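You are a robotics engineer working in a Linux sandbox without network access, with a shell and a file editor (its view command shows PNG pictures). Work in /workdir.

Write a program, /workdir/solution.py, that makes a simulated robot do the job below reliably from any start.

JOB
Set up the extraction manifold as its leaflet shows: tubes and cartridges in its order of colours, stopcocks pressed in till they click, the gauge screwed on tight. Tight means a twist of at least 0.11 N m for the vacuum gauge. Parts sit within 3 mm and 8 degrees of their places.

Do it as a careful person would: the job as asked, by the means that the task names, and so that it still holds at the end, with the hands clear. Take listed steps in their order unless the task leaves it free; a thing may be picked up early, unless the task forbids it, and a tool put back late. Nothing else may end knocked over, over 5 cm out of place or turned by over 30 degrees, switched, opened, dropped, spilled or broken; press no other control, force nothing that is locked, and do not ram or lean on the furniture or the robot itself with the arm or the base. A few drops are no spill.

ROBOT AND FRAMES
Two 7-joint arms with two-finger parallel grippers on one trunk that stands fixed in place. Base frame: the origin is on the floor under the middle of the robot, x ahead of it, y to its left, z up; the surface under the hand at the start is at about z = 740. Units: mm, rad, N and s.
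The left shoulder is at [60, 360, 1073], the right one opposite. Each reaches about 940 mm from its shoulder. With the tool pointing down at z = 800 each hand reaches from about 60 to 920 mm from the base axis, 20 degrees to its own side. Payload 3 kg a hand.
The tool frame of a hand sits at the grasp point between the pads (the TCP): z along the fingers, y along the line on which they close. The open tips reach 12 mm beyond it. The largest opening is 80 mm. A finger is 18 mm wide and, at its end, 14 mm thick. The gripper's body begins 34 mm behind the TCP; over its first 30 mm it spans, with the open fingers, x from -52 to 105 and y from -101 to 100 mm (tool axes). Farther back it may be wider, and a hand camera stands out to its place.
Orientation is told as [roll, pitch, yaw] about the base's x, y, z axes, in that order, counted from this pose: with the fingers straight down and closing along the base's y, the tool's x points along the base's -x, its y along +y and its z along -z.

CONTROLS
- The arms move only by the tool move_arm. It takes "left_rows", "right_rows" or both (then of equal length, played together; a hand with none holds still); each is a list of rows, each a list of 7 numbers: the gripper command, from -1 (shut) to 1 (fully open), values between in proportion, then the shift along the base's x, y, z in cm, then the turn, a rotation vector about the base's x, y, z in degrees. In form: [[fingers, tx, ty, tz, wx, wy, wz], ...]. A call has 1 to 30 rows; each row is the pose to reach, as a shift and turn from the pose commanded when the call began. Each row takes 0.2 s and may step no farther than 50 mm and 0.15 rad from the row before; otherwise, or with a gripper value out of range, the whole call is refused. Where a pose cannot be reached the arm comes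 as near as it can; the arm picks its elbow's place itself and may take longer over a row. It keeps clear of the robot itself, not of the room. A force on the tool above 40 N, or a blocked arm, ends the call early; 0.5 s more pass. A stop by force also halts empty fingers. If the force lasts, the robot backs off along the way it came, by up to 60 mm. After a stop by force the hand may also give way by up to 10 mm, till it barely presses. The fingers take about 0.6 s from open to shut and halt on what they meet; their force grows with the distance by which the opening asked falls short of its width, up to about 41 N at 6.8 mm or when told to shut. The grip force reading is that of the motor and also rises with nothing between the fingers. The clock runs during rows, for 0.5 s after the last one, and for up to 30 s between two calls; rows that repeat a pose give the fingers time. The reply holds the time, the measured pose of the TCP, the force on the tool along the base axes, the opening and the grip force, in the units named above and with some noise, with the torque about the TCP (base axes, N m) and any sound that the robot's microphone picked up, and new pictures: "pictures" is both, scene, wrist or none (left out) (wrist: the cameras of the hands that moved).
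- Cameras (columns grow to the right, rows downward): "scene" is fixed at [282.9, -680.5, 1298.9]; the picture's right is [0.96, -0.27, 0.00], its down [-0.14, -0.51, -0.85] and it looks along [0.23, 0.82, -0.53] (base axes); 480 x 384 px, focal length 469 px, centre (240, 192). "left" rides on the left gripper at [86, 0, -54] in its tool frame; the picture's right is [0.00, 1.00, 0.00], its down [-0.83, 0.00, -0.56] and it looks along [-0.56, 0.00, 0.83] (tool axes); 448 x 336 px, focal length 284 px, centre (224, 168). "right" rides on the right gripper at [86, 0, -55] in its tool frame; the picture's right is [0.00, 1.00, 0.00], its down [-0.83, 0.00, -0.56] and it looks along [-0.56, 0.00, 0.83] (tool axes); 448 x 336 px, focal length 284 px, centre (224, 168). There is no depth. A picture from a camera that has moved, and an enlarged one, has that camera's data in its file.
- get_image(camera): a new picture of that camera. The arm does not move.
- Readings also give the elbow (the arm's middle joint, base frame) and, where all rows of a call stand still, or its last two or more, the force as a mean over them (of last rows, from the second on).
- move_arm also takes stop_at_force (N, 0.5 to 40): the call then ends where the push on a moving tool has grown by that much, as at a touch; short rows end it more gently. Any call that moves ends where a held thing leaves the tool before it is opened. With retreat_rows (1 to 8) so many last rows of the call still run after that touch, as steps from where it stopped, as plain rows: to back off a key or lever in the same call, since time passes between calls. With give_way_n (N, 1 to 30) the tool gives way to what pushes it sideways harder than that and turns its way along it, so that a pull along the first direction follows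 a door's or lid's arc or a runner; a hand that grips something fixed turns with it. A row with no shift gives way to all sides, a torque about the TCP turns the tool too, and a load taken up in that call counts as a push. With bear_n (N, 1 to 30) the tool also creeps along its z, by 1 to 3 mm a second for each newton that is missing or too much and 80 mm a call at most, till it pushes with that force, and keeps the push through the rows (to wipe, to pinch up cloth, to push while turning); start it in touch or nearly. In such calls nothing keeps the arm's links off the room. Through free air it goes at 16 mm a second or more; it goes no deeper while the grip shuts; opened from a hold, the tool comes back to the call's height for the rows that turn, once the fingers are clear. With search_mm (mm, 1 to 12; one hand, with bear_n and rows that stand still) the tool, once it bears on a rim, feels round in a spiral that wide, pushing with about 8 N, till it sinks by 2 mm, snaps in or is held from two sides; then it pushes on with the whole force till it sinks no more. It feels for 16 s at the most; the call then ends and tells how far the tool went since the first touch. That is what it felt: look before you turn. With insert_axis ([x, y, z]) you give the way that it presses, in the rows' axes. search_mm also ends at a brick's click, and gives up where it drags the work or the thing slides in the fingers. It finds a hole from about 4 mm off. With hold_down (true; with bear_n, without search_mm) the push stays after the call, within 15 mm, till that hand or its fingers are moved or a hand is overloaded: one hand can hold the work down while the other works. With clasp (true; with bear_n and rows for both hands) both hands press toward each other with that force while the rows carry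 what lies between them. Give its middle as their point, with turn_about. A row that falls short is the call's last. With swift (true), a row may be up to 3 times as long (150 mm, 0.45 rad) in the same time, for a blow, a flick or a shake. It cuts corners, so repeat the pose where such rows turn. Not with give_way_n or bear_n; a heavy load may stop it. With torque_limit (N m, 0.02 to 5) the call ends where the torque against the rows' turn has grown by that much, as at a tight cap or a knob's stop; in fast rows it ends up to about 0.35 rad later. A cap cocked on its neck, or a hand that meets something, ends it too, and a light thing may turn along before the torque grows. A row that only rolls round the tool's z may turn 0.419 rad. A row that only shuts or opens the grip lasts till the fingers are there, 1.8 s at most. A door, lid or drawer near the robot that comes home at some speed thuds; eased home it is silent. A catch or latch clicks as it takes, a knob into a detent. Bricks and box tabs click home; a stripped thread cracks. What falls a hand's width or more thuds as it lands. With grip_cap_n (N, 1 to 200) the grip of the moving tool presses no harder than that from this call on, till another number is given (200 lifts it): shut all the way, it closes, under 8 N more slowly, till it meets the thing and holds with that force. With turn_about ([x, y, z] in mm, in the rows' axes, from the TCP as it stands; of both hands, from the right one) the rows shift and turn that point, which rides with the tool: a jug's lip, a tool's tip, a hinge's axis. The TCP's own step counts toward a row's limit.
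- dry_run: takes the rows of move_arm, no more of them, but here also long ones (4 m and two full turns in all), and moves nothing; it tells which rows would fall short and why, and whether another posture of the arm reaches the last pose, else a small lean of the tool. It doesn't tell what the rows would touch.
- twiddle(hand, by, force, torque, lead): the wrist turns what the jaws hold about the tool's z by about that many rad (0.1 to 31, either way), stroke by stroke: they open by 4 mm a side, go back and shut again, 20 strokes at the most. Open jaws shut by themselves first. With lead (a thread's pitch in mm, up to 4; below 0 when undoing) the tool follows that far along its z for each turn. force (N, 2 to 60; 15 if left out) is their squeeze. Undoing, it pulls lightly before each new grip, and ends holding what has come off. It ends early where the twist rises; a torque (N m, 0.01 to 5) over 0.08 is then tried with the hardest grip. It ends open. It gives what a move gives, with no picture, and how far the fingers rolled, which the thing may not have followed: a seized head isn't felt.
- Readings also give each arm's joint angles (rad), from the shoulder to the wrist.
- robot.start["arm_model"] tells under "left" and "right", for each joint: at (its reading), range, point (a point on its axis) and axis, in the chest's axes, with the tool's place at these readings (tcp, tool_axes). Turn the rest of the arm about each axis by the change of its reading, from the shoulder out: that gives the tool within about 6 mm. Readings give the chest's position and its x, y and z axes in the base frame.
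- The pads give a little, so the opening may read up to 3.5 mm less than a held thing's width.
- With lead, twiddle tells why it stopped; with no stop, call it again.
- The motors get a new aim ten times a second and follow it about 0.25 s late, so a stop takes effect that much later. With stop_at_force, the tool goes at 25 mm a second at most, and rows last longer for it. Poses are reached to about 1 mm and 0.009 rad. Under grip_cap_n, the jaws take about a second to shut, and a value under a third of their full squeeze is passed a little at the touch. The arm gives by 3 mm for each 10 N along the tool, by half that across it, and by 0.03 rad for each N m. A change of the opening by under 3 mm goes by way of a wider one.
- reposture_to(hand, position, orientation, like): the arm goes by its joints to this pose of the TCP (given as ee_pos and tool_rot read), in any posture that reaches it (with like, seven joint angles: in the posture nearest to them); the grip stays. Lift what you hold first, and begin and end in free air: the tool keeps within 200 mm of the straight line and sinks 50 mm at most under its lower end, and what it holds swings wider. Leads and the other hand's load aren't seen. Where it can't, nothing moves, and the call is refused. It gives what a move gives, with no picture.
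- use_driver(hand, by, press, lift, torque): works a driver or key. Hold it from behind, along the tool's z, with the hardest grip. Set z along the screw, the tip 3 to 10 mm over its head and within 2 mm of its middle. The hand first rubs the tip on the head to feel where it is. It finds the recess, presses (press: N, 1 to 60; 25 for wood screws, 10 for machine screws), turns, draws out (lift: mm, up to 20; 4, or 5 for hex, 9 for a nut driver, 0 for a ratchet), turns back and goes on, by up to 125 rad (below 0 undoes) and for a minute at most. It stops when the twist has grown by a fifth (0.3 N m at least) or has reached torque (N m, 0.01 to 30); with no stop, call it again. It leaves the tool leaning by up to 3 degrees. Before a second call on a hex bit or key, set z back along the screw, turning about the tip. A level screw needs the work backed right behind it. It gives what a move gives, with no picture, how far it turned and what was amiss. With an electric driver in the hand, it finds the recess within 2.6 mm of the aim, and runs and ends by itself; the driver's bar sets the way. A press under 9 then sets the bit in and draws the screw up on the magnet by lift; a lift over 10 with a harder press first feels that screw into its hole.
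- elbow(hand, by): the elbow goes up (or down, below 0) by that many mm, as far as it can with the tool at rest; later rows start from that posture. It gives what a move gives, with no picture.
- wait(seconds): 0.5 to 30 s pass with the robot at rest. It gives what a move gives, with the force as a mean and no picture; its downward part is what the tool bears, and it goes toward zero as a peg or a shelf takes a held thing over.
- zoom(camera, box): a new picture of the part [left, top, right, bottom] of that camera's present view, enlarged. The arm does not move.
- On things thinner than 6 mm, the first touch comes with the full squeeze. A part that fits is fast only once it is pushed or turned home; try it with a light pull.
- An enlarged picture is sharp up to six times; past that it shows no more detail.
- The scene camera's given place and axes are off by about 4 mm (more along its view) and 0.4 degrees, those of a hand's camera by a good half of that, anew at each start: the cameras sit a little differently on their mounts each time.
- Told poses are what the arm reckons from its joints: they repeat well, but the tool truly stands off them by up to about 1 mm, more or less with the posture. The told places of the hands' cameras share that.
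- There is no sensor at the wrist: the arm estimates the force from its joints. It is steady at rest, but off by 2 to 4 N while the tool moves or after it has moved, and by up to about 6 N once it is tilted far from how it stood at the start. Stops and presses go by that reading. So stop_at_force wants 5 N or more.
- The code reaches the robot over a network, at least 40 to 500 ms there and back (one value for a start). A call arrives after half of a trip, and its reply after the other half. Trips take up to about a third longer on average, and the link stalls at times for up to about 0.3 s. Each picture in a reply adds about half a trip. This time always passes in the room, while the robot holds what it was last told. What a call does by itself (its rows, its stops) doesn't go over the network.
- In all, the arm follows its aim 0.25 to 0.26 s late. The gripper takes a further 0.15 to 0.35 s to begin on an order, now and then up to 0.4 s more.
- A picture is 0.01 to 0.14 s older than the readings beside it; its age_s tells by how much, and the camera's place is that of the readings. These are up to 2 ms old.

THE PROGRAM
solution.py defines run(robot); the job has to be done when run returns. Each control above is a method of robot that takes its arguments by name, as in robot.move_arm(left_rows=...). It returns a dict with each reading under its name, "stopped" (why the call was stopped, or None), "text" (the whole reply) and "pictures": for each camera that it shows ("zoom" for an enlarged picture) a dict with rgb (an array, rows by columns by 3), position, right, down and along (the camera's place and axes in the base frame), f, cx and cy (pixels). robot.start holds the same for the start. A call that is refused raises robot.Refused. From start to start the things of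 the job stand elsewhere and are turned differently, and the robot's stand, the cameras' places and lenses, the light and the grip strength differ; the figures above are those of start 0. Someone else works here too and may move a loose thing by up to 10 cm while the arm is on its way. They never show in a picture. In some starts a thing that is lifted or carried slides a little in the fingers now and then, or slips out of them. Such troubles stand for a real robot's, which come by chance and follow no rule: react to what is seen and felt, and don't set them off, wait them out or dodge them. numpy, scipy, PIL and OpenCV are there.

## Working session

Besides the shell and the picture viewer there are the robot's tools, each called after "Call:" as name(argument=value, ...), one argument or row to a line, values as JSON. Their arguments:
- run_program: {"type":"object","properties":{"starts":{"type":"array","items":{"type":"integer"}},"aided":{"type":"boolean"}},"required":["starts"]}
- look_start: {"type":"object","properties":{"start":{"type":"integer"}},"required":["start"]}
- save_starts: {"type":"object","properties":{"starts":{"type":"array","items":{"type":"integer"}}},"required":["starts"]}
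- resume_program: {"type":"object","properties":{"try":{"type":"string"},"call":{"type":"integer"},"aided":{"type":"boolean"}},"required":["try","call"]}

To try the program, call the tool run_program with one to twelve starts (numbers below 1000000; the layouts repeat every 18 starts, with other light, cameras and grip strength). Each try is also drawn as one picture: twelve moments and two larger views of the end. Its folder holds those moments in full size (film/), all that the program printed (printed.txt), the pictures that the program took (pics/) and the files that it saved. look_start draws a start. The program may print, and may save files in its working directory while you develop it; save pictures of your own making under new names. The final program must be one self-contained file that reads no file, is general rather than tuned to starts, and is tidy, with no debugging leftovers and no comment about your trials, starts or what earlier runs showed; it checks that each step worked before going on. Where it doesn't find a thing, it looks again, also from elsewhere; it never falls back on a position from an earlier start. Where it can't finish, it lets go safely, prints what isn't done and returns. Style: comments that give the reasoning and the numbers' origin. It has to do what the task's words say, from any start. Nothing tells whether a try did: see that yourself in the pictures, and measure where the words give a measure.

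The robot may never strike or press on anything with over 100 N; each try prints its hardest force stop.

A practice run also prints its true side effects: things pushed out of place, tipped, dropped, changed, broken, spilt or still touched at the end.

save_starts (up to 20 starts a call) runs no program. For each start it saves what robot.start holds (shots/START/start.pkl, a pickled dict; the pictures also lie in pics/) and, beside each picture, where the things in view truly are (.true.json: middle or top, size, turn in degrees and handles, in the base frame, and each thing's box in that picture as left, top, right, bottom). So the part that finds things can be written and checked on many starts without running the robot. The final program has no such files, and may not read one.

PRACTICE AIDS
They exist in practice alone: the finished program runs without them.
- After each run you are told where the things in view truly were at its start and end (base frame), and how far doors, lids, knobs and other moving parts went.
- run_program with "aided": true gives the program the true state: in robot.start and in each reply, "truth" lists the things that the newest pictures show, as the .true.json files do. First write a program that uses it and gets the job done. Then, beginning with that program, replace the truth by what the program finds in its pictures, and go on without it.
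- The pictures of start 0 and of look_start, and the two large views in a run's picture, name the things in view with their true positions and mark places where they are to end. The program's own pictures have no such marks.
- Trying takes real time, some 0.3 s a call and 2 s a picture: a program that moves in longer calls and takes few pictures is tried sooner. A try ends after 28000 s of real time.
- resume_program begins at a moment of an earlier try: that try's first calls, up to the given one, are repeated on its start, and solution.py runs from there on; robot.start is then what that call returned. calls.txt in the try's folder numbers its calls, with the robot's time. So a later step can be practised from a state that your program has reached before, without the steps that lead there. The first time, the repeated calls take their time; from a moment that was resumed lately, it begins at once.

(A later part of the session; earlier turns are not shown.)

```bash
cd /workdir && ls && wc -l src/*.py && cat src/a_geometry.py src/b_fitting.py
```

```text
build.sh
dev.py
devlog.py
dv.py
ed.py
lg.sh
meas.py
mont.py
pics
runs
shots
sim.py
solution.py
src
src_020
src_021
src_023
src_old
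start0
tmp
x1.py
x10.py
x11.py
x12.py
x13.py
x2.py
x22.py
x3.py
x4.py
x5.py
x6.py
x7.py
x8.py
x9.py
xlib.py
   173 src/a_geometry.py
   276 src/b_fitting.py
   184 src/c_things.py
   206 src/d_arm.py
   312 src/e_bench.py
    69 src/f_mover.py
   239 src/g_eyes.py
   271 src/h_hands.py
   332 src/i_job.py
  2062 total
import itertools
import re

import cv2
import numpy as np
from scipy.ndimage import maximum_filter1d
from scipy.spatial.transform import Rotation

# --------------------------------------------------------------------------------------------------
# Geometry. A pose is a 4 x 4 matrix; lengths are in mm, angles in degrees unless a name says rad.
# --------------------------------------------------------------------------------------------------

X, Y, Z = np.eye(3)
DOWN = np.diag([-1.0, 1.0, -1.0])       # the tool's axes when roll, pitch and yaw read zero


def unit(v):
    v = np.asarray(v, float)
    return v / np.maximum(np.linalg.norm(v, axis=-1, keepdims=True), 1e-12)


def about(axis, degrees):
    return Rotation.from_rotvec(unit(axis) * np.radians(degrees)).as_matrix()


def rotvec(R):
    return Rotation.from_matrix(R).as_rotvec()


def pose(p=(0, 0, 0), R=None):
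    T = np.eye(4)
    T[:3, 3] = p
    if R is not None:
        T[:3, :3] = R
    return T


def inverse(T):
    return pose(-T[:3, :3].T @ T[:3, 3], T[:3, :3].T)


def carry(T, points):
    return np.asarray(points, float) @ T[:3, :3].T + T[:3, 3]


def shifted(T, shift):
    return pose(T[:3, 3] + shift, T[:3, :3])


def apart(A, B):
    """How far two poses are from each other, in mm; a degree counts as 2 mm."""
    turn = np.degrees(np.linalg.norm(rotvec(A[:3, :3] @ B[:3, :3].T)))
    return max(np.linalg.norm(A[:3, 3] - B[:3, 3]), 2 * turn)


def axes(z, x):
    """Right-handed axes with this z, and with x as near to the given one as can be."""
    z = unit(z)
    y = unit(np.cross(z, x))
    return np.column_stack([np.cross(y, z), y, z])


def heading(v):
    return np.degrees(np.arctan2(v[1], v[0]))


def angle(a, b):
    return np.degrees(np.arccos(np.clip(unit(a) @ unit(b), -1, 1)))


def wrapped(degrees, period=360):
    return (degrees + period / 2) % period - period / 2


class Solid:
    """A box, or (if round) a cylinder along its own z."""

    def __init__(self, T, half, round_=False):
        self.T, self.half, self.round = T, np.asarray(half, float), round_

    def at(self, T):
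        return Solid(T @ self.T, self.half, self.round)

    def distance(self, points):
        """Signed distance of the points from the surface."""
        q = np.abs((points - self.T[:3, 3]) @ self.T[:3, :3])
        if self.round:
            d = np.stack([np.hypot(q[..., 0], q[..., 1]) - self.half[0], q[..., 2] - self.half[2]], -1)
        else:
            d = q - self.half
        return np.sqrt((np.maximum(d, 0) ** 2).sum(-1)) + np.minimum(d.max(-1), 0)

    def grown(self, margin):
        return Solid(self.T, np.maximum(self.half + margin, 0.01), self.round)

    def span(self, starts, ways):
        """At which multiples of their ways lines enter and leave the solid; a miss leaves first."""
        o, d = (starts - self.T[:3, 3]) @ self.T[:3, :3], ways @ self.T[:3, :3]
        d = np.where(np.abs(d) < 1e-6, 1e-6, d)
        a, b = (-self.half - o) / d, (self.half - o) / d
        enter, leave = np.minimum(a, b).max(-1), np.maximum(a, b).min(-1)
        if self.round:
            dd, od, oo = ((u[..., :2] * v[..., :2]).sum(-1) for u, v in ((d, d), (o, d), (o, o)))
            root = np.sqrt(np.maximum(od ** 2 - dd * (oo - self.half[0] ** 2), 0))
            enter, leave = np.maximum(enter, (-od - root) / dd), np.minimum(leave, (-od + root) / dd)
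        return enter, leave

    def hides(self, eye, points):
        enter, leave = self.span(eye, points - eye)
        return (enter < leave) & (enter < 1) & (leave > 0)

    def skin(self, step):
        """Points on the surface, at most `step` apart."""
        ticks = [np.linspace(-h, h, int(np.ceil(2 * h / step)) + 1) for h in self.half]
        if self.round:
            r = self.half[0]
            t = np.linspace(0, 2 * np.pi, max(8, int(np.ceil(2 * np.pi * r / step))), endpoint=False)
            points = [(r * np.cos(a), r * np.sin(a), z) for a in t for z in ticks[2]]
            points += [(0, 0, -self.half[2]), (0, 0, self.half[2])]
        else:
            points = np.array(list(itertools.product(*ticks)))
            points = points[(np.abs(points) > self.half - 1e-6).any(1)]
        return carry(self.T, points)


def box(x, y, z):
    """The box that spans these three ranges."""
    spans = np.array([x, y, z], float)
    return Solid(pose(spans.mean(1)), np.abs(spans[:, 1] - spans[:, 0]) / 2)


def rod(start, end, radius):
    start, end = np.asarray(start, float), np.asarray(end, float)
    way = unit(end - start)
    R = axes(way, X if abs(way[0]) < 0.9 else Y)
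    return Solid(pose((start + end) / 2, R), (radius, radius, np.linalg.norm(end - start) / 2), True)


def riding(poses, points):
    """The same points carried by each of the poses: poses by points by 3."""
    return points @ poses[:, :3, :3].transpose(0, 2, 1) + poses[:, None, :3, 3]


class Relief:
    """How high the solids stand over each square mm of the table.

    The hand comes down on things from straight above, so whatever is over the relief is also free
    all the way up.
    """
    CORNER, SIZE = np.array([0, -1000]), np.array([1200, 2000])

    def __init__(self, solids, floor):
        self.heights = np.full(self.SIZE, floor, np.float32)
        for solid in solids:
            corners = carry(solid.T, solid.half * list(itertools.product((-1, 1), repeat=3)))
            (x0, y0), (x1, y1) = self.cells(corners.min(0)), self.cells(corners.max(0)) + 1
            grid = np.moveaxis(np.mgrid[x0:x1, y0:y1, :1], 0, -1)[:, :, 0] + (*self.CORNER + 0.5, 0)
            enter, leave = solid.span(grid, Z)
            patch = self.heights[x0:x1, y0:y1]
            np.maximum(patch, np.where(enter < leave, leave, floor), out=patch)

    def cells(self, points):
        return np.clip((points[..., :2] - self.CORNER).astype(int), 0, self.SIZE - 1)

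    def under(self, points):
        cells = self.cells(points)
        return self.heights[cells[..., 0], cells[..., 1]]

    def rise(self, poses, points):
        """How far each pose would have to rise for the points that ride on it to be clear."""
        poses = np.reshape(poses, (-1, 4, 4))
        lots = (riding(poses[k:k + 200], points) for k in range(0, len(poses), 200))
        return np.concatenate([np.zeros(0)] + [(self.under(lot) - lot[..., 2]).max(1) for lot in lots])

# --------------------------------------------------------------------------------------------------
# Pictures, and fitting a shape's outline to them
# --------------------------------------------------------------------------------------------------

# What changes across an edge, as weights on (brightness, red against green, yellow against blue)
# for the inner side against the outer one. ANY takes a change of whatever kind.
BRIGHT, DARK, ANY = (1, 0, 0), (-1, 0, 0), (0, 0, 0)


def sample(image, pixels):
    """The image at these (column, row) places; pixel centres lie at halves."""
    if not pixels.size:
        return np.zeros(pixels.shape[:-1] + image.shape[2:], image.dtype)
    where = np.ascontiguousarray(np.clip(pixels, -9, 1e4).reshape(-1, pixels.shape[-2], 2) - 0.5, np.float32)
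    values = cv2.remap(image, where, None, cv2.INTER_LINEAR, borderMode=cv2.BORDER_REPLICATE)
    return values.reshape(pixels.shape[:-1] + image.shape[2:])


def tones(rgb):
    """Brightness and two colour differences of white-balanced pixels (white is 1).

    The differences are divided by the brightness, so that shade does not change them; the 0.15
    keeps the grain of dark pixels from counting as colour.
    """
    r, g, b = np.moveaxis(rgb, -1, 0)
    light = (r + g + b) / 3
    return np.stack([light, (r - g) / (light + 0.15), ((r + g) / 2 - b) / (light + 0.15)], -1)


def contrast(fall, change):
    """How strongly these falls of the tones show the expected change."""
    fall = fall * np.float32((1.0, 0.8, 0.8))           # the colour differences are the grainier
    return np.where(change.any(-1), (fall * np.float32(change)).sum(-1), np.sqrt((fall * fall).sum(-1)))


class View:
    """A picture with its camera's pose (axes: right, down, along), less what the fingers cover."""

    def __init__(self, picture, camera, white, covers=()):
        self.rgb, self.camera, self.eye = picture['rgb'], camera, camera[:3, 3]
        self.f, self.centre = picture['f'], np.array([picture['cx'], picture['cy']])
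        self.tones = tones(cv2.GaussianBlur(self.rgb.astype(np.float32), (0, 0), 0.8) / np.float32(white))
        self.clear = np.zeros(self.rgb.shape[:2], np.uint8)
        self.clear[4:-4, 4:-4] = 1
        for solid in covers:
            corners = np.clip(self.pixels(solid.skin(1000)), -2e4, 2e4).astype(np.int32)
            cv2.fillConvexPoly(self.clear, cv2.convexHull(corners), 0)

    def depth(self, points):
        return (points - self.eye) @ self.camera[:3, 2]

    def pixels(self, points):
        q = (np.asarray(points, float) - self.eye) @ self.camera[:3, :3]
        return self.centre + self.f * q[..., :2] / np.maximum(q[..., 2:], 1e-3)

    def point(self, pixels, height):
        """Where the pixels' lines of sight come down to that height."""
        sight = (np.asarray(pixels) - self.centre) / self.f @ self.camera[:3, :2].T + self.camera[:3, 2]
        return self.eye + sight * (height - self.eye[2]) / np.minimum(sight[..., 2:], -1e-3)

    def shows(self, points, screens=()):
        """Which points are in the picture, and hidden neither by the fingers nor by the screens."""
        points = np.asarray(points, float)
        seen = sample(self.clear, self.pixels(points)) > 0
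        for solid in screens:
            if seen.any():
                seen[seen] = ~solid.hides(self.eye, points[seen])
        return seen

    def at(self, points):
        return sample(self.tones, self.pixels(points))

    def across(self, points, tangents, inward):
        """The directions in the picture along edges, and across them from the inside out."""
        start = self.pixels(points)
        along = unit(self.pixels(points + 0.1 * tangents) - start)
        normal = along[:, ::-1] * (1, -1)
        side = (normal * (self.pixels(points + 0.1 * inward) - start)).sum(1, keepdims=True)
        return along, np.where(side > 0, -normal, normal)


class Shape:
    """A thing's solids, and those of its edges that show well in a picture."""

    def __init__(self):
        self.solids, self.marks, self.boxes, self.barrels = [], [], [], []

    def line(self, start, end, inward, change, face=(0, 0, 0), step=2.0):
        """A straight edge; if it lies on a face, that face's normal tells from where it is seen."""
        start, end = np.asarray(start, float), np.asarray(end, float)
        n = max(3, int(np.linalg.norm(end - start) / step))
        for t in (np.arange(n) + 0.5) / n:
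            self.marks.append([start + t * (end - start), unit(end - start), inward, change, face])

    def polygon(self, corners, change, face=Z, step=2.0):
        """The sides of a convex patch on a face."""
        corners = np.asarray(corners, float)
        for start, end in zip(corners, np.roll(corners, -1, 0)):
            inward = unit(np.cross(face, end - start))
            self.line(start, end, inward * np.sign(inward @ (corners.mean(0) - start)), change, face, step)

    def circle(self, centre, radius, change, count=24):
        """A circle on a face that looks along z."""
        for t in np.arange(count) * 2 * np.pi / count:
            out = np.array([np.cos(t), np.sin(t), 0])
            self.marks.append([centre + radius * out, np.cross(Z, out), -out, change, Z])

    def band(self, z, radius, inward, change, count=32):
        """The border of a band of colour round a barrel; `inward` is +1 if the band lies above it."""
        for t in np.arange(count) * 2 * np.pi / count:
            out = np.array([np.cos(t), np.sin(t), 0])
            self.marks.append([z * Z + radius * out, np.cross(Z, out), inward * Z, change, out])

    def block(self, solid, change, bevel=0.0, step=2.0):
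        self.solids.append(solid)
        self.boxes.append((solid, change, bevel, step))

    def barrel(self, low, high, radius, change, ends=(True, True), step=1.5):
        """A cylinder along z; `ends` tells whether its low and its high rim belong to its outline."""
        self.solids.append(rod(low * Z, high * Z, radius))
        self.barrels.append((low, high, radius, change, ends, step))

    def outline(self, eye):
        """Points, tangents, inward directions and changes of the edges that are seen from the eye."""
        parts = []

        def add(points, tangents, inward, change):
            parts.append(np.stack(np.broadcast_arrays(points, tangents, inward, np.array(change, float)), 1))

        if self.marks:
            marks = np.array(self.marks, float)
            facing = (unit(eye - marks[:, 0]) * marks[:, 4]).sum(1)
            parts.append(marks[(facing > 0.25) | ~marks[:, 4].any(1), :4])
        for solid, change, bevel, step in self.boxes:
            R, half, e = solid.T[:3, :3], solid.half, carry(inverse(solid.T), eye)
            for k, s, t in itertools.product(range(3), (-1, 1), (-1, 1)):
                i, j = (k + 1) % 3, (k + 2) % 3
                if (s * e[i] > half[i]) != (t * e[j] > half[j]):        # one face shows, one does not
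                    along, corner = np.eye(3)[k], np.zeros(3)
                    corner[i], corner[j] = s * (half[i] - bevel), t * (half[j] - bevel)
                    out = unit(np.cross(along, e - corner))
                    out *= np.sign(out @ corner)
                    reach = half[k] - bevel - 0.5
                    ticks = np.linspace(-reach, reach, max(3, int(2 * reach / step)))[:, None]
                    add(carry(solid.T, corner + bevel * out + ticks * along), R @ along, -R @ out, change)
        for low, high, radius, change, ends, step in self.barrels:
            off = np.hypot(eye[0], eye[1])
            if off > 1.2 * radius:
                ticks = np.linspace(low + 0.7, high - 0.7, max(3, int((high - low) / step)))[:, None]
                for side in (-1, 1):
                    t = np.arctan2(eye[1], eye[0]) + side * np.arccos(radius / off)
                    out = np.array([np.cos(t), np.sin(t), 0])
                    add(radius * out + ticks * Z, Z, -out, change)
            t = np.linspace(0, 2 * np.pi, max(12, int(2 * np.pi * radius / step * 1.3)), endpoint=False)
            out = np.column_stack([np.cos(t), np.sin(t), 0 * t])
            for z, sign, used in ((low, -1, ends[0]), (high, 1, ends[1])):
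                rim = radius * out + z * Z
                sight = unit(eye - rim)
                wall = (sight * out).sum(1)
                keep = ((wall > 0) != (sign * sight[:, 2] > 0)) & (np.abs(wall) > 0.12) & used
                add(rim[keep], np.cross(Z, out[keep]), -out[keep] - sign * Z, change)
        edges = np.concatenate(parts)
        for solid in self.solids:
            edges = edges[~solid.grown(-0.35).hides(eye, edges[:, 0])]      # shrunk, to spare its own outline
        return edges


class Trace:
    """The steps in a picture that lie across a shape's edges, within `reach` mm of each edge point."""

    def __init__(self, shape, T, view, reach, screens=()):
        edges = shape.outline(carry(inverse(T), view.eye))
        edges = edges[view.shows(carry(T, edges[:, 0]), screens)]
        self.view, self.local = view, edges[:, 0]
        if not len(edges):
            return
        points, R = carry(T, self.local), T[:3, :3]
        self.start, self.scale = view.pixels(points), view.depth(points) / view.f       # mm a pixel
        along, self.normal = view.across(points, edges[:, 1] @ R.T, edges[:, 2] @ R.T)
        half = int(np.clip(reach / np.median(self.scale), 3, 70)) + 2
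        steps = np.arange(-half, half + 1.0)
        ray = self.start[:, None] + steps[:, None] * self.normal[:, None]
        profile = sum(sample(view.tones, ray + k * along[:, None]) for k in (-2, -1, 0, 1, 2)) / 5
        strength = contrast(profile[:, :-2] - profile[:, 2:], edges[:, None, 3])
        before, here, after = strength[:, :-2], strength[:, 1:-1], strength[:, 2:]
        bend = np.minimum(before - 2 * here + after, -1e-6)
        self.offset = (steps[2:-2] + np.clip((before - after) / (2 * bend), -0.5, 0.5)) * self.scale[:, None]
        # A step of a twentieth of white counts half: grain stays well below it.
        self.weight = np.where((here >= before) & (here > after) & (here > 0),
                               here ** 2 / (here ** 2 + 0.05 ** 2), 0)

    def moved(self, points):
        """How far these places of the edge points lie from where they were traced, across the edge."""
        return ((self.view.pixels(points) - self.start) * self.normal).sum(-1) * self.scale

    def pull(self, moved, width):
        """For each point, how far off the likeliest step is, and how much it counts."""
        gap = self.offset - moved[:, None]
        width = np.maximum(width, 0.7 * self.scale)[:, None]
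        w = self.weight * np.exp(-0.5 * (gap / width) ** 2)
        total = w.sum(1)
        return (w * gap).sum(1) / (total + 1e-9), total / (total + 0.3), w.max(1)


def nudged(T, step, pivot):
    """The pose shifted by step[:3] and turned about the pivot by the rotation vector step[3:] (deg)."""
    R = Rotation.from_rotvec(np.radians(step[3:])).as_matrix()
    return pose(pivot + R @ (T[:3, 3] - pivot) + step[:3], R @ T[:3, :3])


def fit(shape, guess, views, reach, spread, basis=np.eye(3), screens=(), pivot=(0, 0, 0), rounds=3):
    """The pose near the guess at which the shape's edges lie on steps in the pictures.

    `spread` tells how far the guess may be off along and about the columns of `basis`, turning about
    the shape's point `pivot`. Each edge point is drawn to the steps near it, and "near" shrinks from
    `reach` to a fifth of a mm. Returns the pose and the share of edge points that found a step.
    """
    frame_ = np.kron(np.eye(2), basis) * np.asarray(spread, float)
    pivot = carry(guess, pivot)
    T, state, share = guess, np.zeros(6), 0.0
    for round_ in range(rounds):
        near = max(reach / 2.5 ** round_, 0.6)
        traces = [t for t in (Trace(shape, T, v, near, screens) for v in views) if len(t.local)]
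        if sum(len(t.local) for t in traces) < 8:
            return T, 0.0
        for width in np.geomspace(near / 2, max(near / 8, 0.2), 7):
            probes = [nudged(guess, frame_ @ (state + 1e-3 * e), pivot) for e in np.eye(6)]
            normal, drive, found = np.eye(6), -state, []
            for trace in traces:
                moved = trace.moved(carry(T, trace.local))
                slope = np.array([trace.moved(carry(P, trace.local)) - moved for P in probes]).T / 1e-3
                gap, weight, best = trace.pull(moved, width)
                # Neighbouring points share their errors, so each counts as if it were 0.5 mm off.
                weight = weight / (0.5 ** 2 + trace.scale ** 2)
                normal, drive = normal + (slope.T * weight) @ slope, drive + slope.T @ (weight * gap)
                found.append(best)
            state = state + np.linalg.solve(normal, drive)
            T = nudged(guess, frame_ @ state, pivot)
        share = float(np.concatenate(found).mean())
    return T, share


def search(shape, guesses, views, span, step):
    """Each guess, shifted to its best place on a level grid, as (score, pose) and the best first.

    The score, up to 1, tells how many of the shape's edge points have the right change of tone
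    between one step inside and one step outside of them.
    """
    ticks = [np.arange(-(s // step), s // step + 1) * step for s in np.broadcast_to(span, 2)]
    shifts = np.stack(np.meshgrid(*ticks, [0]), -1).reshape(-1, 3)

    def scores(T, places, most):
        total, seen = np.zeros(len(places)), np.full(len(places), 1e-9)
        for view in views:
            edges = shape.outline(carry(inverse(T), view.eye))
            if not len(edges):
                continue
            edges = edges[np.linspace(0, len(edges) - 1, most).astype(int)]
            points = carry(T, edges[:, 0])
            normal = view.across(points, edges[:, 1] @ T[:3, :3].T, edges[:, 2] @ T[:3, :3].T)[1]
            normal *= np.maximum(0.8 * step * view.f / view.depth(points), 1.2)[:, None]
            pixels = view.pixels(places[:, None] + points)
            fall = contrast(sample(view.tones, pixels - normal) - sample(view.tones, pixels + normal), edges[:, 3])
            clear = sample(view.clear, pixels)
            total += (clear * fall / (np.abs(fall) + 0.1)).mean(1)
            seen += clear.mean(1)
        return total / np.maximum(seen, 0.8)

    found = []
    for T in guesses:
        # A first pass with few edge points leaves only the promising places for the full count.
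        places = shifts[np.argsort(-scores(T, shifts, 40))[:150]] if len(shifts) > 300 else shifts
        score = scores(T, places, 160)
        found.append((score.max(), shifted(T, places[score.argmax()])))
    return sorted(found, key=lambda hit: -hit[0])
```

```bash
cd /workdir && cat src/c_things.py src/d_arm.py
```

```text
# --------------------------------------------------------------------------------------------------
# The kit's parts, as measured in enlarged pictures. Each stands upright on its own origin; the long
# ones lie along y, with the tank's front toward -x and its valve toward -y.
# --------------------------------------------------------------------------------------------------

TABLE = 740.0                           # as told
TRAY_DEPTH, RIM_HEIGHT = 6.0, 3.0       # the tray's floor over the table, and its rim over the floor
TANK_TOP, WALL = 133.0, 40.5            # its height, and x of the middle of its long walls
PLUG, LID_TOP = 7.0, 19.3               # how deep the lid goes into the tank, and where its ports begin
PLACES = (69.0, 29.0, -29.0, -69.0)     # y of the carrier's holes and the lid's ports, left to right
# The floors of the holes on the tray: in the rack that holds the tubes, and in the empty block before it.
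RACK_PLACES = np.array([(60.0, y - 261, 0) for y in (63, 21, -21, -63)])
BLOCK_PLACES = RACK_PLACES + (-95, 0, 0)
COLOURS = {'red': (0, 1, 0), 'yellow': (0, 0, 1), 'green': (0, -1, 0), 'blue': (0, 0, -1)}     # as changes


def rectangle(x, y, z):
    return [(x[0], y[0], z), (x[1], y[0], z), (x[1], y[1], z), (x[0], y[1], z)]


def make_tray():
    """The tray with its three racks; the origin is on its floor where the tank stands."""
    shape = Shape()
    x, y = (-205, 115), (-358, 342)
    shape.polygon(rectangle(x, y, RIM_HEIGHT / 2), DARK, step=12)
    shape.solids.append(box(x, y, (-TRAY_DEPTH, 0)))
    for k, inward in ((0, 5), (1, -5)):
        shape.solids.append(box((x[k], x[k] + inward), y, (0, RIM_HEIGHT)))
        shape.solids.append(box(x, (y[k], y[k] + inward), (0, RIM_HEIGHT)))
    for middle, half_x, half_y, top in ((60, 16, 79, 26), (-35, 16, 79, 30), (-125, 10, 73, 11)):
        shape.block(box((middle - half_x, middle + half_x), (-261 - half_y, -261 + half_y), (0, top)), BRIGHT, 1, 6)
    for x, y, _ in BLOCK_PLACES:
        shape.circle(np.array([x, y, 30]), 8.7, DARK, 10)
    return shape


def make_tank():
    shape = Shape()
    glass = (0.3, -1, 0)                # a little lighter and greener than what lies behind it
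    shape.boxes.append((box((-44, 44), (-98, 98), (2.5, TANK_TOP)), glass, 1.5, 3))
    for x, y in itertools.product((-30, 30), (-80, 80)):
        shape.circle(np.array([x, y, 2.5]), 8, DARK, 16)
    shape.block(box((-11, 11), (-156, -130), (48, 71.5)), COLOURS['yellow'], 1.5)
    return shape


# Glass hides nothing, so the tank's bulk is kept apart from its shape: body, valve, pipe and spout.
TANK_BULK = [box((-44, 44), (-98, 98), (0, TANK_TOP)), box((-11, 11), (-156, -130), (48, 71.5)),
             rod((0, -143, 70), (0, -143, 82), 5), rod((0, -130, 60), (0, -98, 60), 6),
             rod((0, -143, 60), (38, -143, 60), 5)]


# The finished manifold adds the lid, and over it the row of stopcocks and cartridges.
MANIFOLD_BULK = [*TANK_BULK, box((-44, 44), (-98, 98), (0, 146)), box((-17, 11), (-80, 80), (0, 238))]


def make_lid():
    shape = Shape()
    shape.block(box((-44, 44), (-98, 98), (PLUG, LID_TOP)), BRIGHT, 1, 4)
    shape.solids += [box((-37, 37), (-91, 91), (0, PLUG)), box((-21, 21), (-7, 7), (LID_TOP, 43))]
    for y in PLACES:
        shape.circle(np.array([0, y, LID_TOP - 0.7]), 2.6, DARK, 10)
    return shape


def make_carrier():
    shape = Shape()
    shape.block(box((-20, 20), (-88, 88), (50, 56)), BRIGHT, 1, 4)
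    shape.block(box((-34, 34), (-88, 88), (0, 3.4)), BRIGHT, 0.5, 4)
    shape.solids += [box((-7, 7), (-7, 7), (3.4, 112))]
    for y in PLACES:
        shape.circle(np.array([0, y, 56]), 8.9, DARK, 20)
    return shape


def make_gauge():
    shape = Shape()
    shape.solids += [rod(11 * Z, 32 * Z, 20), rod(0 * Z, 11 * Z, 9)]
    shape.circle(32 * Z, 17.5, BRIGHT, 48)
    return shape


def make_tube(colour):
    shape = Shape()
    shape.barrel(54, 97.9, 8.1, COLOURS[colour], (True, False))
    shape.band(97.9, 8.1, -1, COLOURS[colour], 48)
    shape.barrel(97.9, 100, 8, ANY, (False, True), 1)
    shape.barrel(0.7, 54, 8, ANY, (True, False), 3)         # clear glass, which shows faintly
    return shape


def make_stopcock():
    """The origin is at the shoulder over the tip, and the handle points along x."""
    shape = Shape()
    shape.barrel(0, 25, 7, COLOURS['yellow'], step=1)
    shape.barrel(-8.8, 0, 2.2, COLOURS['yellow'], (True, False), 1)
    shape.block(box((5, 16.8), (-2.3, 2.3), (3.1, 9.9)), (-0.3, -1, -0.3), 0.5, 0.6)
    return shape


def make_cartridge(colour):
    """The origin is at the shoulder over the tip."""
    shape = Shape()
    shape.barrel(18, 60, 7.8, COLOURS[colour], (False, False))
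    shape.band(18, 7.8, 1, COLOURS[colour])
    shape.band(60, 7.8, -1, COLOURS[colour])
    shape.barrel(0, 18, 7.75, ANY, (True, False), 1.2)
    shape.barrel(64, 66, 10.5, ANY)
    shape.barrel(-9.8, 0, 2.2, ANY, (True, False), 0.8)
    shape.solids.append(rod(60 * Z, 64 * Z, 7.75))
    return shape


def on_board(u, v):
    """A point of the leaflet, u to the right of its middle and v up its 30 degree slope."""
    u, v = np.broadcast_arrays(u, v)
    return np.stack([0.5 * v, -u, 3 + 0.866 * v], -1)


# Where the leaflet's third picture draws the tubes, from the left to the valve, and a bare patch of its paper.
DRAWN_TUBES = [on_board(u + np.tile((-1, 0, 1), 3), v + np.repeat((-3, 0, 3), 3))
               for u, v in ((23.5, 240), (35, 238), (52, 234), (63.5, 231))]
BARE_PAPER = on_board(np.linspace(10, 80, 8), 184)


def make_leaflet():
    """The origin is on the table under the middle of the board's foot. It is known by its dark prints."""
    shape, face = Shape(), np.array([-0.866, 0, 0.5])
    tank = np.array([(-192, 200), (-192, 236), (-180, 248), (-125, 235), (-125, 199), (-137, 187.5)])
    for corners in (tank, tank + (100.5, 0), tank + (201, 0), [(-195, 277), (124, 277), (124, 296), (-195, 296)],
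                    [(8, 15), (147, 15), (147, 77), (8, 77)],
                    [(-138, 27), (-138, 58), (-128, 66), (-78, 57), (-78, 27), (-88, 17)]):
        shape.polygon(on_board(*np.transpose(corners)), DARK, face, 8)
    shape.solids.append(Solid(pose(on_board(0, 151) - 4 * face, axes(on_board(0, 1) - 3 * Z, face)), (3, 212, 153)))
    shape.solids.append(box((20, 160), (-150, 150), (0, 30)))       # its foot plate
    return shape


TRAY, TANK, LID, CARRIER, GAUGE, STOPCOCK, LEAFLET = (
    make_tray(), make_tank(), make_lid(), make_carrier(), make_gauge(), make_stopcock(), make_leaflet())
TUBES = {colour: make_tube(colour) for colour in COLOURS}
CARTRIDGES = {colour: make_cartridge(colour) for colour in COLOURS}


# How each colour leans on the two colour differences of `tones`.
HUES = {'red': unit((1, 0.5)), 'yellow': unit((0.3, 1)), 'green': unit((-1, 0.15)), 'blue': unit((-0.3, -1)),
        'teal': unit((-1, -0.55))}


def hue(tone, name):
    """How strongly these tones have that colour; nothing if they are over 25 degrees off it."""
    along = tone[..., 1:] @ HUES[name]
    return np.where(along > 0.9 * np.linalg.norm(tone[..., 1:], axis=-1), along, 0)


def colour_order(patches):
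    """The colours that four patches of tones show, or None unless each of the four is there once.

    Labels measure 0.3 to 0.9 and greys under 0.1.
    """
    amounts = np.array([[hue(patch, name).mean() for name in COLOURS] for patch in patches])
    names = [list(COLOURS)[k] for k in amounts.argmax(1)]
    return names if len(set(names)) == 4 and amounts.max(1).min() > 0.1 else None


def spots(view, kind, height, screens):
    """Places at about this height that have the colour of a cartridge's label or of a stopcock."""
    tone = view.tones.copy()
    scale = np.linalg.norm(view.point(view.centre, height) - view.eye) / view.f         # mm a pixel
    if kind == 'stopcock':
        # Its teal handle is small and its beige body pale, so both are taken against their surroundings.
        small = cv2.resize(np.clip(128 + 255 * tone, 0, 255).astype(np.uint8), None, fx=scale / 4, fy=scale / 4)
        tone -= (cv2.resize(cv2.medianBlur(small, 17), tone.shape[1::-1]) - np.float32(128)) / 255
        beige = hue(tone, 'yellow')
        amount, least = 2 * hue(tone, 'teal') + np.where(beige < 0.3, beige, 0), 0.06
    else:
        amount, least = hue(tone, kind), 0.2
    amount = cv2.GaussianBlur((amount * view.clear).astype(np.float32), (0, 0), 5 / scale)
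    peaks = (amount > least) & (amount >= cv2.dilate(amount, np.ones((int(22 / scale) | 1,) * 2)))
    pixels = np.argwhere(peaks)[np.argsort(-amount[peaks]), ::-1] + 0.5
    points = view.point(pixels, height)
    return points[view.shows(points, screens)]


# --------------------------------------------------------------------------------------------------
# An arm: its hand's bulk, its reach, its moves and its camera
# --------------------------------------------------------------------------------------------------

# The hand camera in the tool frame, as told; its axes are right, down and along.
MOUNT = pose((86, 0, -54.5), axes((-0.5625, 0, 0.8268), Y))
POSTURE = np.array([0.3, 0.0, 0.0, 2.0, 0.0, 1.2, 0.0])        # elbow up, all joints far from their ends


def fingers(gap):
    """Pad, slanted shank and root of both fingers, in the tool frame."""
    solids = []
    for side in (-1, 1):
        for x, inner, outer, z in ((9, 0, 15, (-5.5, 12.2)), (10, 7, 21, (-15, -5.5)), (10.5, 10, 26.5, (-34, -15))):
            solids.append(box((-x, x), (side * (gap / 2 + inner), side * (gap / 2 + outer)), z))
    return solids


def finger_skin(gap):
    """Points on both fingers. The shank slants out from 16 to 26.5 mm and is set back behind the pad."""
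    points = []
    for z in (12.2, 9, 6, 3, 0, -3, -5.5, -6, -9, -12, -15, -19, -23, -28, -34):
        half, inner, outer = (9, 0, 15) if z >= -5.5 else (10.5, 7, np.interp(-z, (5.5, 23), (16, 26.5)))
        grid = np.stack(np.meshgrid(np.linspace(-half, half, 7), np.linspace(inner, outer, 6) + gap / 2, z), -1)
        points += [grid.reshape(-1, 3)] if z > 12 else [grid[[0, -1]].reshape(-1, 3), grid[:, [0, -1]].reshape(-1, 3)]
    points = np.concatenate(points)
    return np.concatenate([points, points * (1, -1, 1)])


def finger_edges(gap):
    """Those edges of the dark finger ends that the hand's own camera sees."""
    shape = Shape()
    for side in (-1, 1):
        y = side * (gap / 2 + np.array([2.0, 2.5, 7.5, 8.4, 9.0, 9.72]))
        shape.line((8.75, y[5], -5), (8.75, y[5], 7), -side * Y, DARK, step=0.6)
        shape.line((7.3, y[1], 11.09), (7.3, y[4], 11.09), -Z, DARK, step=0.5)
        shape.line((-8.75, y[0], -5.4), (-8.75, y[2], -5.4), Z, DARK, step=0.5)
        shape.line((-7.5, y[3], -5.4), (7.5, y[3], -5.4), -side * Y, DARK, step=1)
    return shape


# The rest of the hand, measured in pictures that one hand took of the other: its body, the box at its
# side, the camera and its stalk, then the flange, the guiding grip and the wrist.
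HAND = np.concatenate([solid.skin(step) for solid, step in (
    (box((-19, 19), (-102, 102), (-60, -34)), 9), (box((-32, 32), (-104, 104), (-112, -60)), 13),
    (box((-53, -30), (-18, 18), (-82, -44)), 9), (Solid(pose((95.5, 0, -66.5), MOUNT[:3, :3]), (12.5, 14, 12.5)), 9),
    (rod((30, 0, -95), (85, 0, -72), 8), 10), (rod((0, 0, -110), (0, 0, -170), 46), 18),
    (rod((0, 0, -135), (-66, 66, -135), 26), 18), (rod((0, 0, -170), (0, 0, -280), 62), 22))])


class Trouble(Exception):
    """A step did not go as planned."""


class Arm:
    def __init__(self, robot, name):
        self.robot, self.name, self.side = robot, name, 1 if name == 'left' else -1
        model = robot.start['arm_model'][name]
        chest = pose(robot.start['chest position'], np.transpose(robot.start['chest axes']))
        self.model_joints, self.limits = np.array(model['at']), np.array(model['range'])
        self.pivots, self.hinges = carry(chest, model['point']), np.array(model['axis']) @ chest[:3, :3].T
        self.model_tool = chest @ pose(model['tcp'], np.transpose(model['tool_axes']))
        self.length = self.stretch(POSTURE + np.outer(np.linspace(-2, 0, 41), np.eye(7)[3])).max()
        self.mount, self.white = MOUNT, np.full(3, 210.0)
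        self.lens = robot.start['pictures'][name]
        self.opening = 80.0
        self.load, self.grip = None, None       # what the hand holds, and that thing's pose in the tool frame
        self.source = None                      # that thing's pose when it was taken
        self.balked = []                        # tool poses that the arm has failed to get to
        self.clicks = 0                         # stopcocks heard to snap in, less those heard to pop loose
        self.note(robot.start)

    def note(self, reply):
        """Takes in the robot's reply."""
        self.reply = reply
        turn = Rotation.from_euler('xyz', reply[self.name + '_tool_rot']).as_matrix()
        self.tool = pose(reply[self.name + '_ee_pos'], turn @ DOWN)
        self.joints = np.array(reply[self.name + '_joint angles'])
        self.gap = reply[self.name + '_finger_gap']
        self.listen(reply)
        if self.load:
            self.load.T = self.tool @ self.grip
            if self.gap < 3 or 'left the tool' in (reply['stopped'] or ''):         # the thinnest hold reads 6
                thing, self.load = self.load, None
                thing.lose()
                raise Trouble(f'the {thing.name} slipped out of the fingers')

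    def listen(self, reply):
        sounds = re.findall(r'\w+', ' '.join(re.findall(r'^heard.*', reply['text'], re.MULTILINE)))
        self.clicks += sounds.count('snap') - sounds.count('pop')
        return reply

    def kinematics(self, joints):
        """Tool poses, Jacobians and the joints' places for rows of joint angles."""
        T = np.tile(np.eye(4), (len(joints), 1, 1))
        hinges, pivots = [], []
        for k in range(7):
            hinges.append(T[:, :3, :3] @ self.hinges[k])
            pivots.append(T[:, :3, :3] @ self.pivots[k] + T[:, :3, 3])
            step = np.tile(np.eye(4), (len(joints), 1, 1))
            step[:, :3, :3] = Rotation.from_rotvec(
                np.outer(joints[:, k] - self.model_joints[k], self.hinges[k])).as_matrix()
            step[:, :3, 3] = self.pivots[k] - step[:, :3, :3] @ self.pivots[k]
            T = T @ step
        T = T @ self.model_tool
        hinges, pivots = np.stack(hinges, 2), np.stack(pivots, 2)
        return T, np.concatenate([np.cross(hinges, T[:, :3, 3:] - pivots, axis=1), 300 * hinges], 1), pivots

    def stretch(self, joints):
        """How far the wrist is from the shoulder."""
        pivots = self.kinematics(joints)[2]
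        return np.linalg.norm(pivots[:, :, 5] - pivots[:, :, 1], axis=1)

    def solve(self, goals, seed=POSTURE):
        """Joint angles for these tool poses, and how far each set stays from the joints' ends (rad).

        Damped least squares, with a radian counted as 300 mm. The last joint turns freely and is
        brought into its range at the end. The stretched arm is an end too, 150 mm short of it
        counting as a radian. Where a pose is out of reach the margin is negative.
        """
        goals = np.asarray(goals)
        joints = np.broadcast_to(seed, (len(goals), 7)).copy()
        low, high = self.limits[:6].T
        for k in range(40):
            T, J, _ = self.kinematics(joints)
            turn = Rotation.from_matrix(goals[:, :3, :3] @ T[:, :3, :3].transpose(0, 2, 1)).as_rotvec()
            miss = np.concatenate([goals[:, :3, 3] - T[:, :3, 3], 300 * turn], 1)
            ease = np.zeros_like(joints)
            if k < 30:
                ease[:, :6] = (np.maximum(low + 0.5 - joints[:, :6], 0) - np.maximum(joints[:, :6] - high + 0.5, 0)) / 2
                ease[:, 2] -= 0.1 * joints[:, 2]
            rest = miss - np.einsum('nij,nj->ni', J, ease)
            push = np.linalg.solve(J @ J.transpose(0, 2, 1) + 20.0 ** 2 * np.eye(6), rest[..., None])
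            step = ease + (J.transpose(0, 2, 1) @ push)[..., 0]
            joints += step / np.maximum(np.abs(step[:, :6]).max(1, keepdims=True) / 0.3, 1)
            joints[:, :6] = np.clip(joints[:, :6], low, high)
        middle = self.limits[6].mean()
        joints[:, 6] = middle + wrapped(joints[:, 6] - middle, 2 * np.pi)
        margin = np.minimum(joints - self.limits[:, 0], self.limits[:, 1] - joints).min(1)
        margin = np.minimum(margin, (self.length - self.stretch(joints)) / 150)
        return joints, np.where(np.linalg.norm(miss, axis=1) < 1, margin, -1.0)

    def forearm(self, joints):
        """Points along the underside of the forearm, which is 65 mm in radius, for rows of joint angles."""
        pivots = self.kinematics(joints)[2]
        shares = np.linspace(0, 1, 8)[:, None, None]
        middle = pivots[:, None, None, :, 5] * (1 - shares) + pivots[:, None, None, :, 3] * shares
        return (middle + 65 * unit([-Z, X - Z, -X - Z, Y - Z, -Y - Z, X, Y, -X, -Y])).reshape(len(joints), -1, 3)

    def rows(self, poses):
        """Rows to these poses, counted from where the tool stands."""
        return [[self.opening / 40 - 1, *(T[:3, 3] - self.tool[:3, 3]) / 10,
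                 *np.degrees(rotvec(T[:3, :3] @ self.tool[:3, :3].T))] for T in poses]

    def move(self, *goals, step=45.0, opening=None, hold=0, **options):
        """Straight moves through the goals. Returns why the arm was stopped, or None."""
        if opening is not None:
            self.opening = float(min(opening, 80))
        poses, last = [], self.tool
        for goal in goals:
            shift, turn = goal[:3, 3] - last[:3, 3], rotvec(goal[:3, :3] @ last[:3, :3].T)
            count = int(max(np.linalg.norm(shift) / step, np.linalg.norm(turn) / 0.135)) + 1
            poses += [nudged(last, np.r_[shift, np.degrees(turn)] * k / count, last[:3, 3])
                      for k in range(1, count + 1)]
            last = goal
        poses += [last] * hold
        # 23 rows turn by less than half a turn, which keeps the rotation vectors unambiguous.
        for k in range(0, len(poses), 23):
            self.note(self.robot.move_arm(**{self.name + '_rows': self.rows(poses[k:k + 23])}, **options))
            if self.reply['stopped']:
                return self.reply['stopped']
        return None

    def swing(self, goal, joints):
        """Goes by the joints, in free air."""
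        turn = Rotation.from_matrix(goal[:3, :3] @ DOWN).as_euler('xyz')
        self.note(self.robot.reposture_to(hand=self.name, position=goal[:3, 3].tolist(), orientation=turn.tolist(),
                                          like=joints.tolist()))

    def off(self, goal):
        return apart(self.tool, goal)

    def calibrate(self, pictures):
        """Finds how the camera truly sits on its mount from where it shows the open fingers."""
        views = [View(picture, MOUNT, np.full(3, np.percentile(picture['rgb'], 95))) for picture in pictures]
        T, _ = fit(finger_edges(self.gap), pose(), views, 7, (3, 3, 3, 0.25, 0.25, 0.25), pivot=MOUNT[:3, 3], rounds=4)
        self.mount = inverse(T) @ MOUNT

    def view(self, picture):
        return View(picture, self.tool @ self.mount, self.white, [s.at(self.tool) for s in fingers(self.gap)])

    def picture(self):
        return self.listen(self.robot.get_image(camera=self.name))['pictures'][self.name]

    def look(self, points=None):
        """A picture from this hand, enlarged to the points if there are any."""
        if points is None:
            return self.view(self.picture())
        size = np.array(self.lens['rgb'].shape[1::-1], float)
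        pixels = self.view(self.lens).pixels(points)
        half = size / 2 * np.clip((np.ptp(pixels, axis=0) / size).max(), 1 / 6, 1)      # sharp up to six times
        middle = np.clip((pixels.max(0) + pixels.min(0)) / 2, half, size - half)
        zoom = self.robot.zoom(camera=self.name, box=np.r_[middle - half, middle + half].tolist())
        return self.view(self.listen(zoom)['pictures']['zoom'])
```

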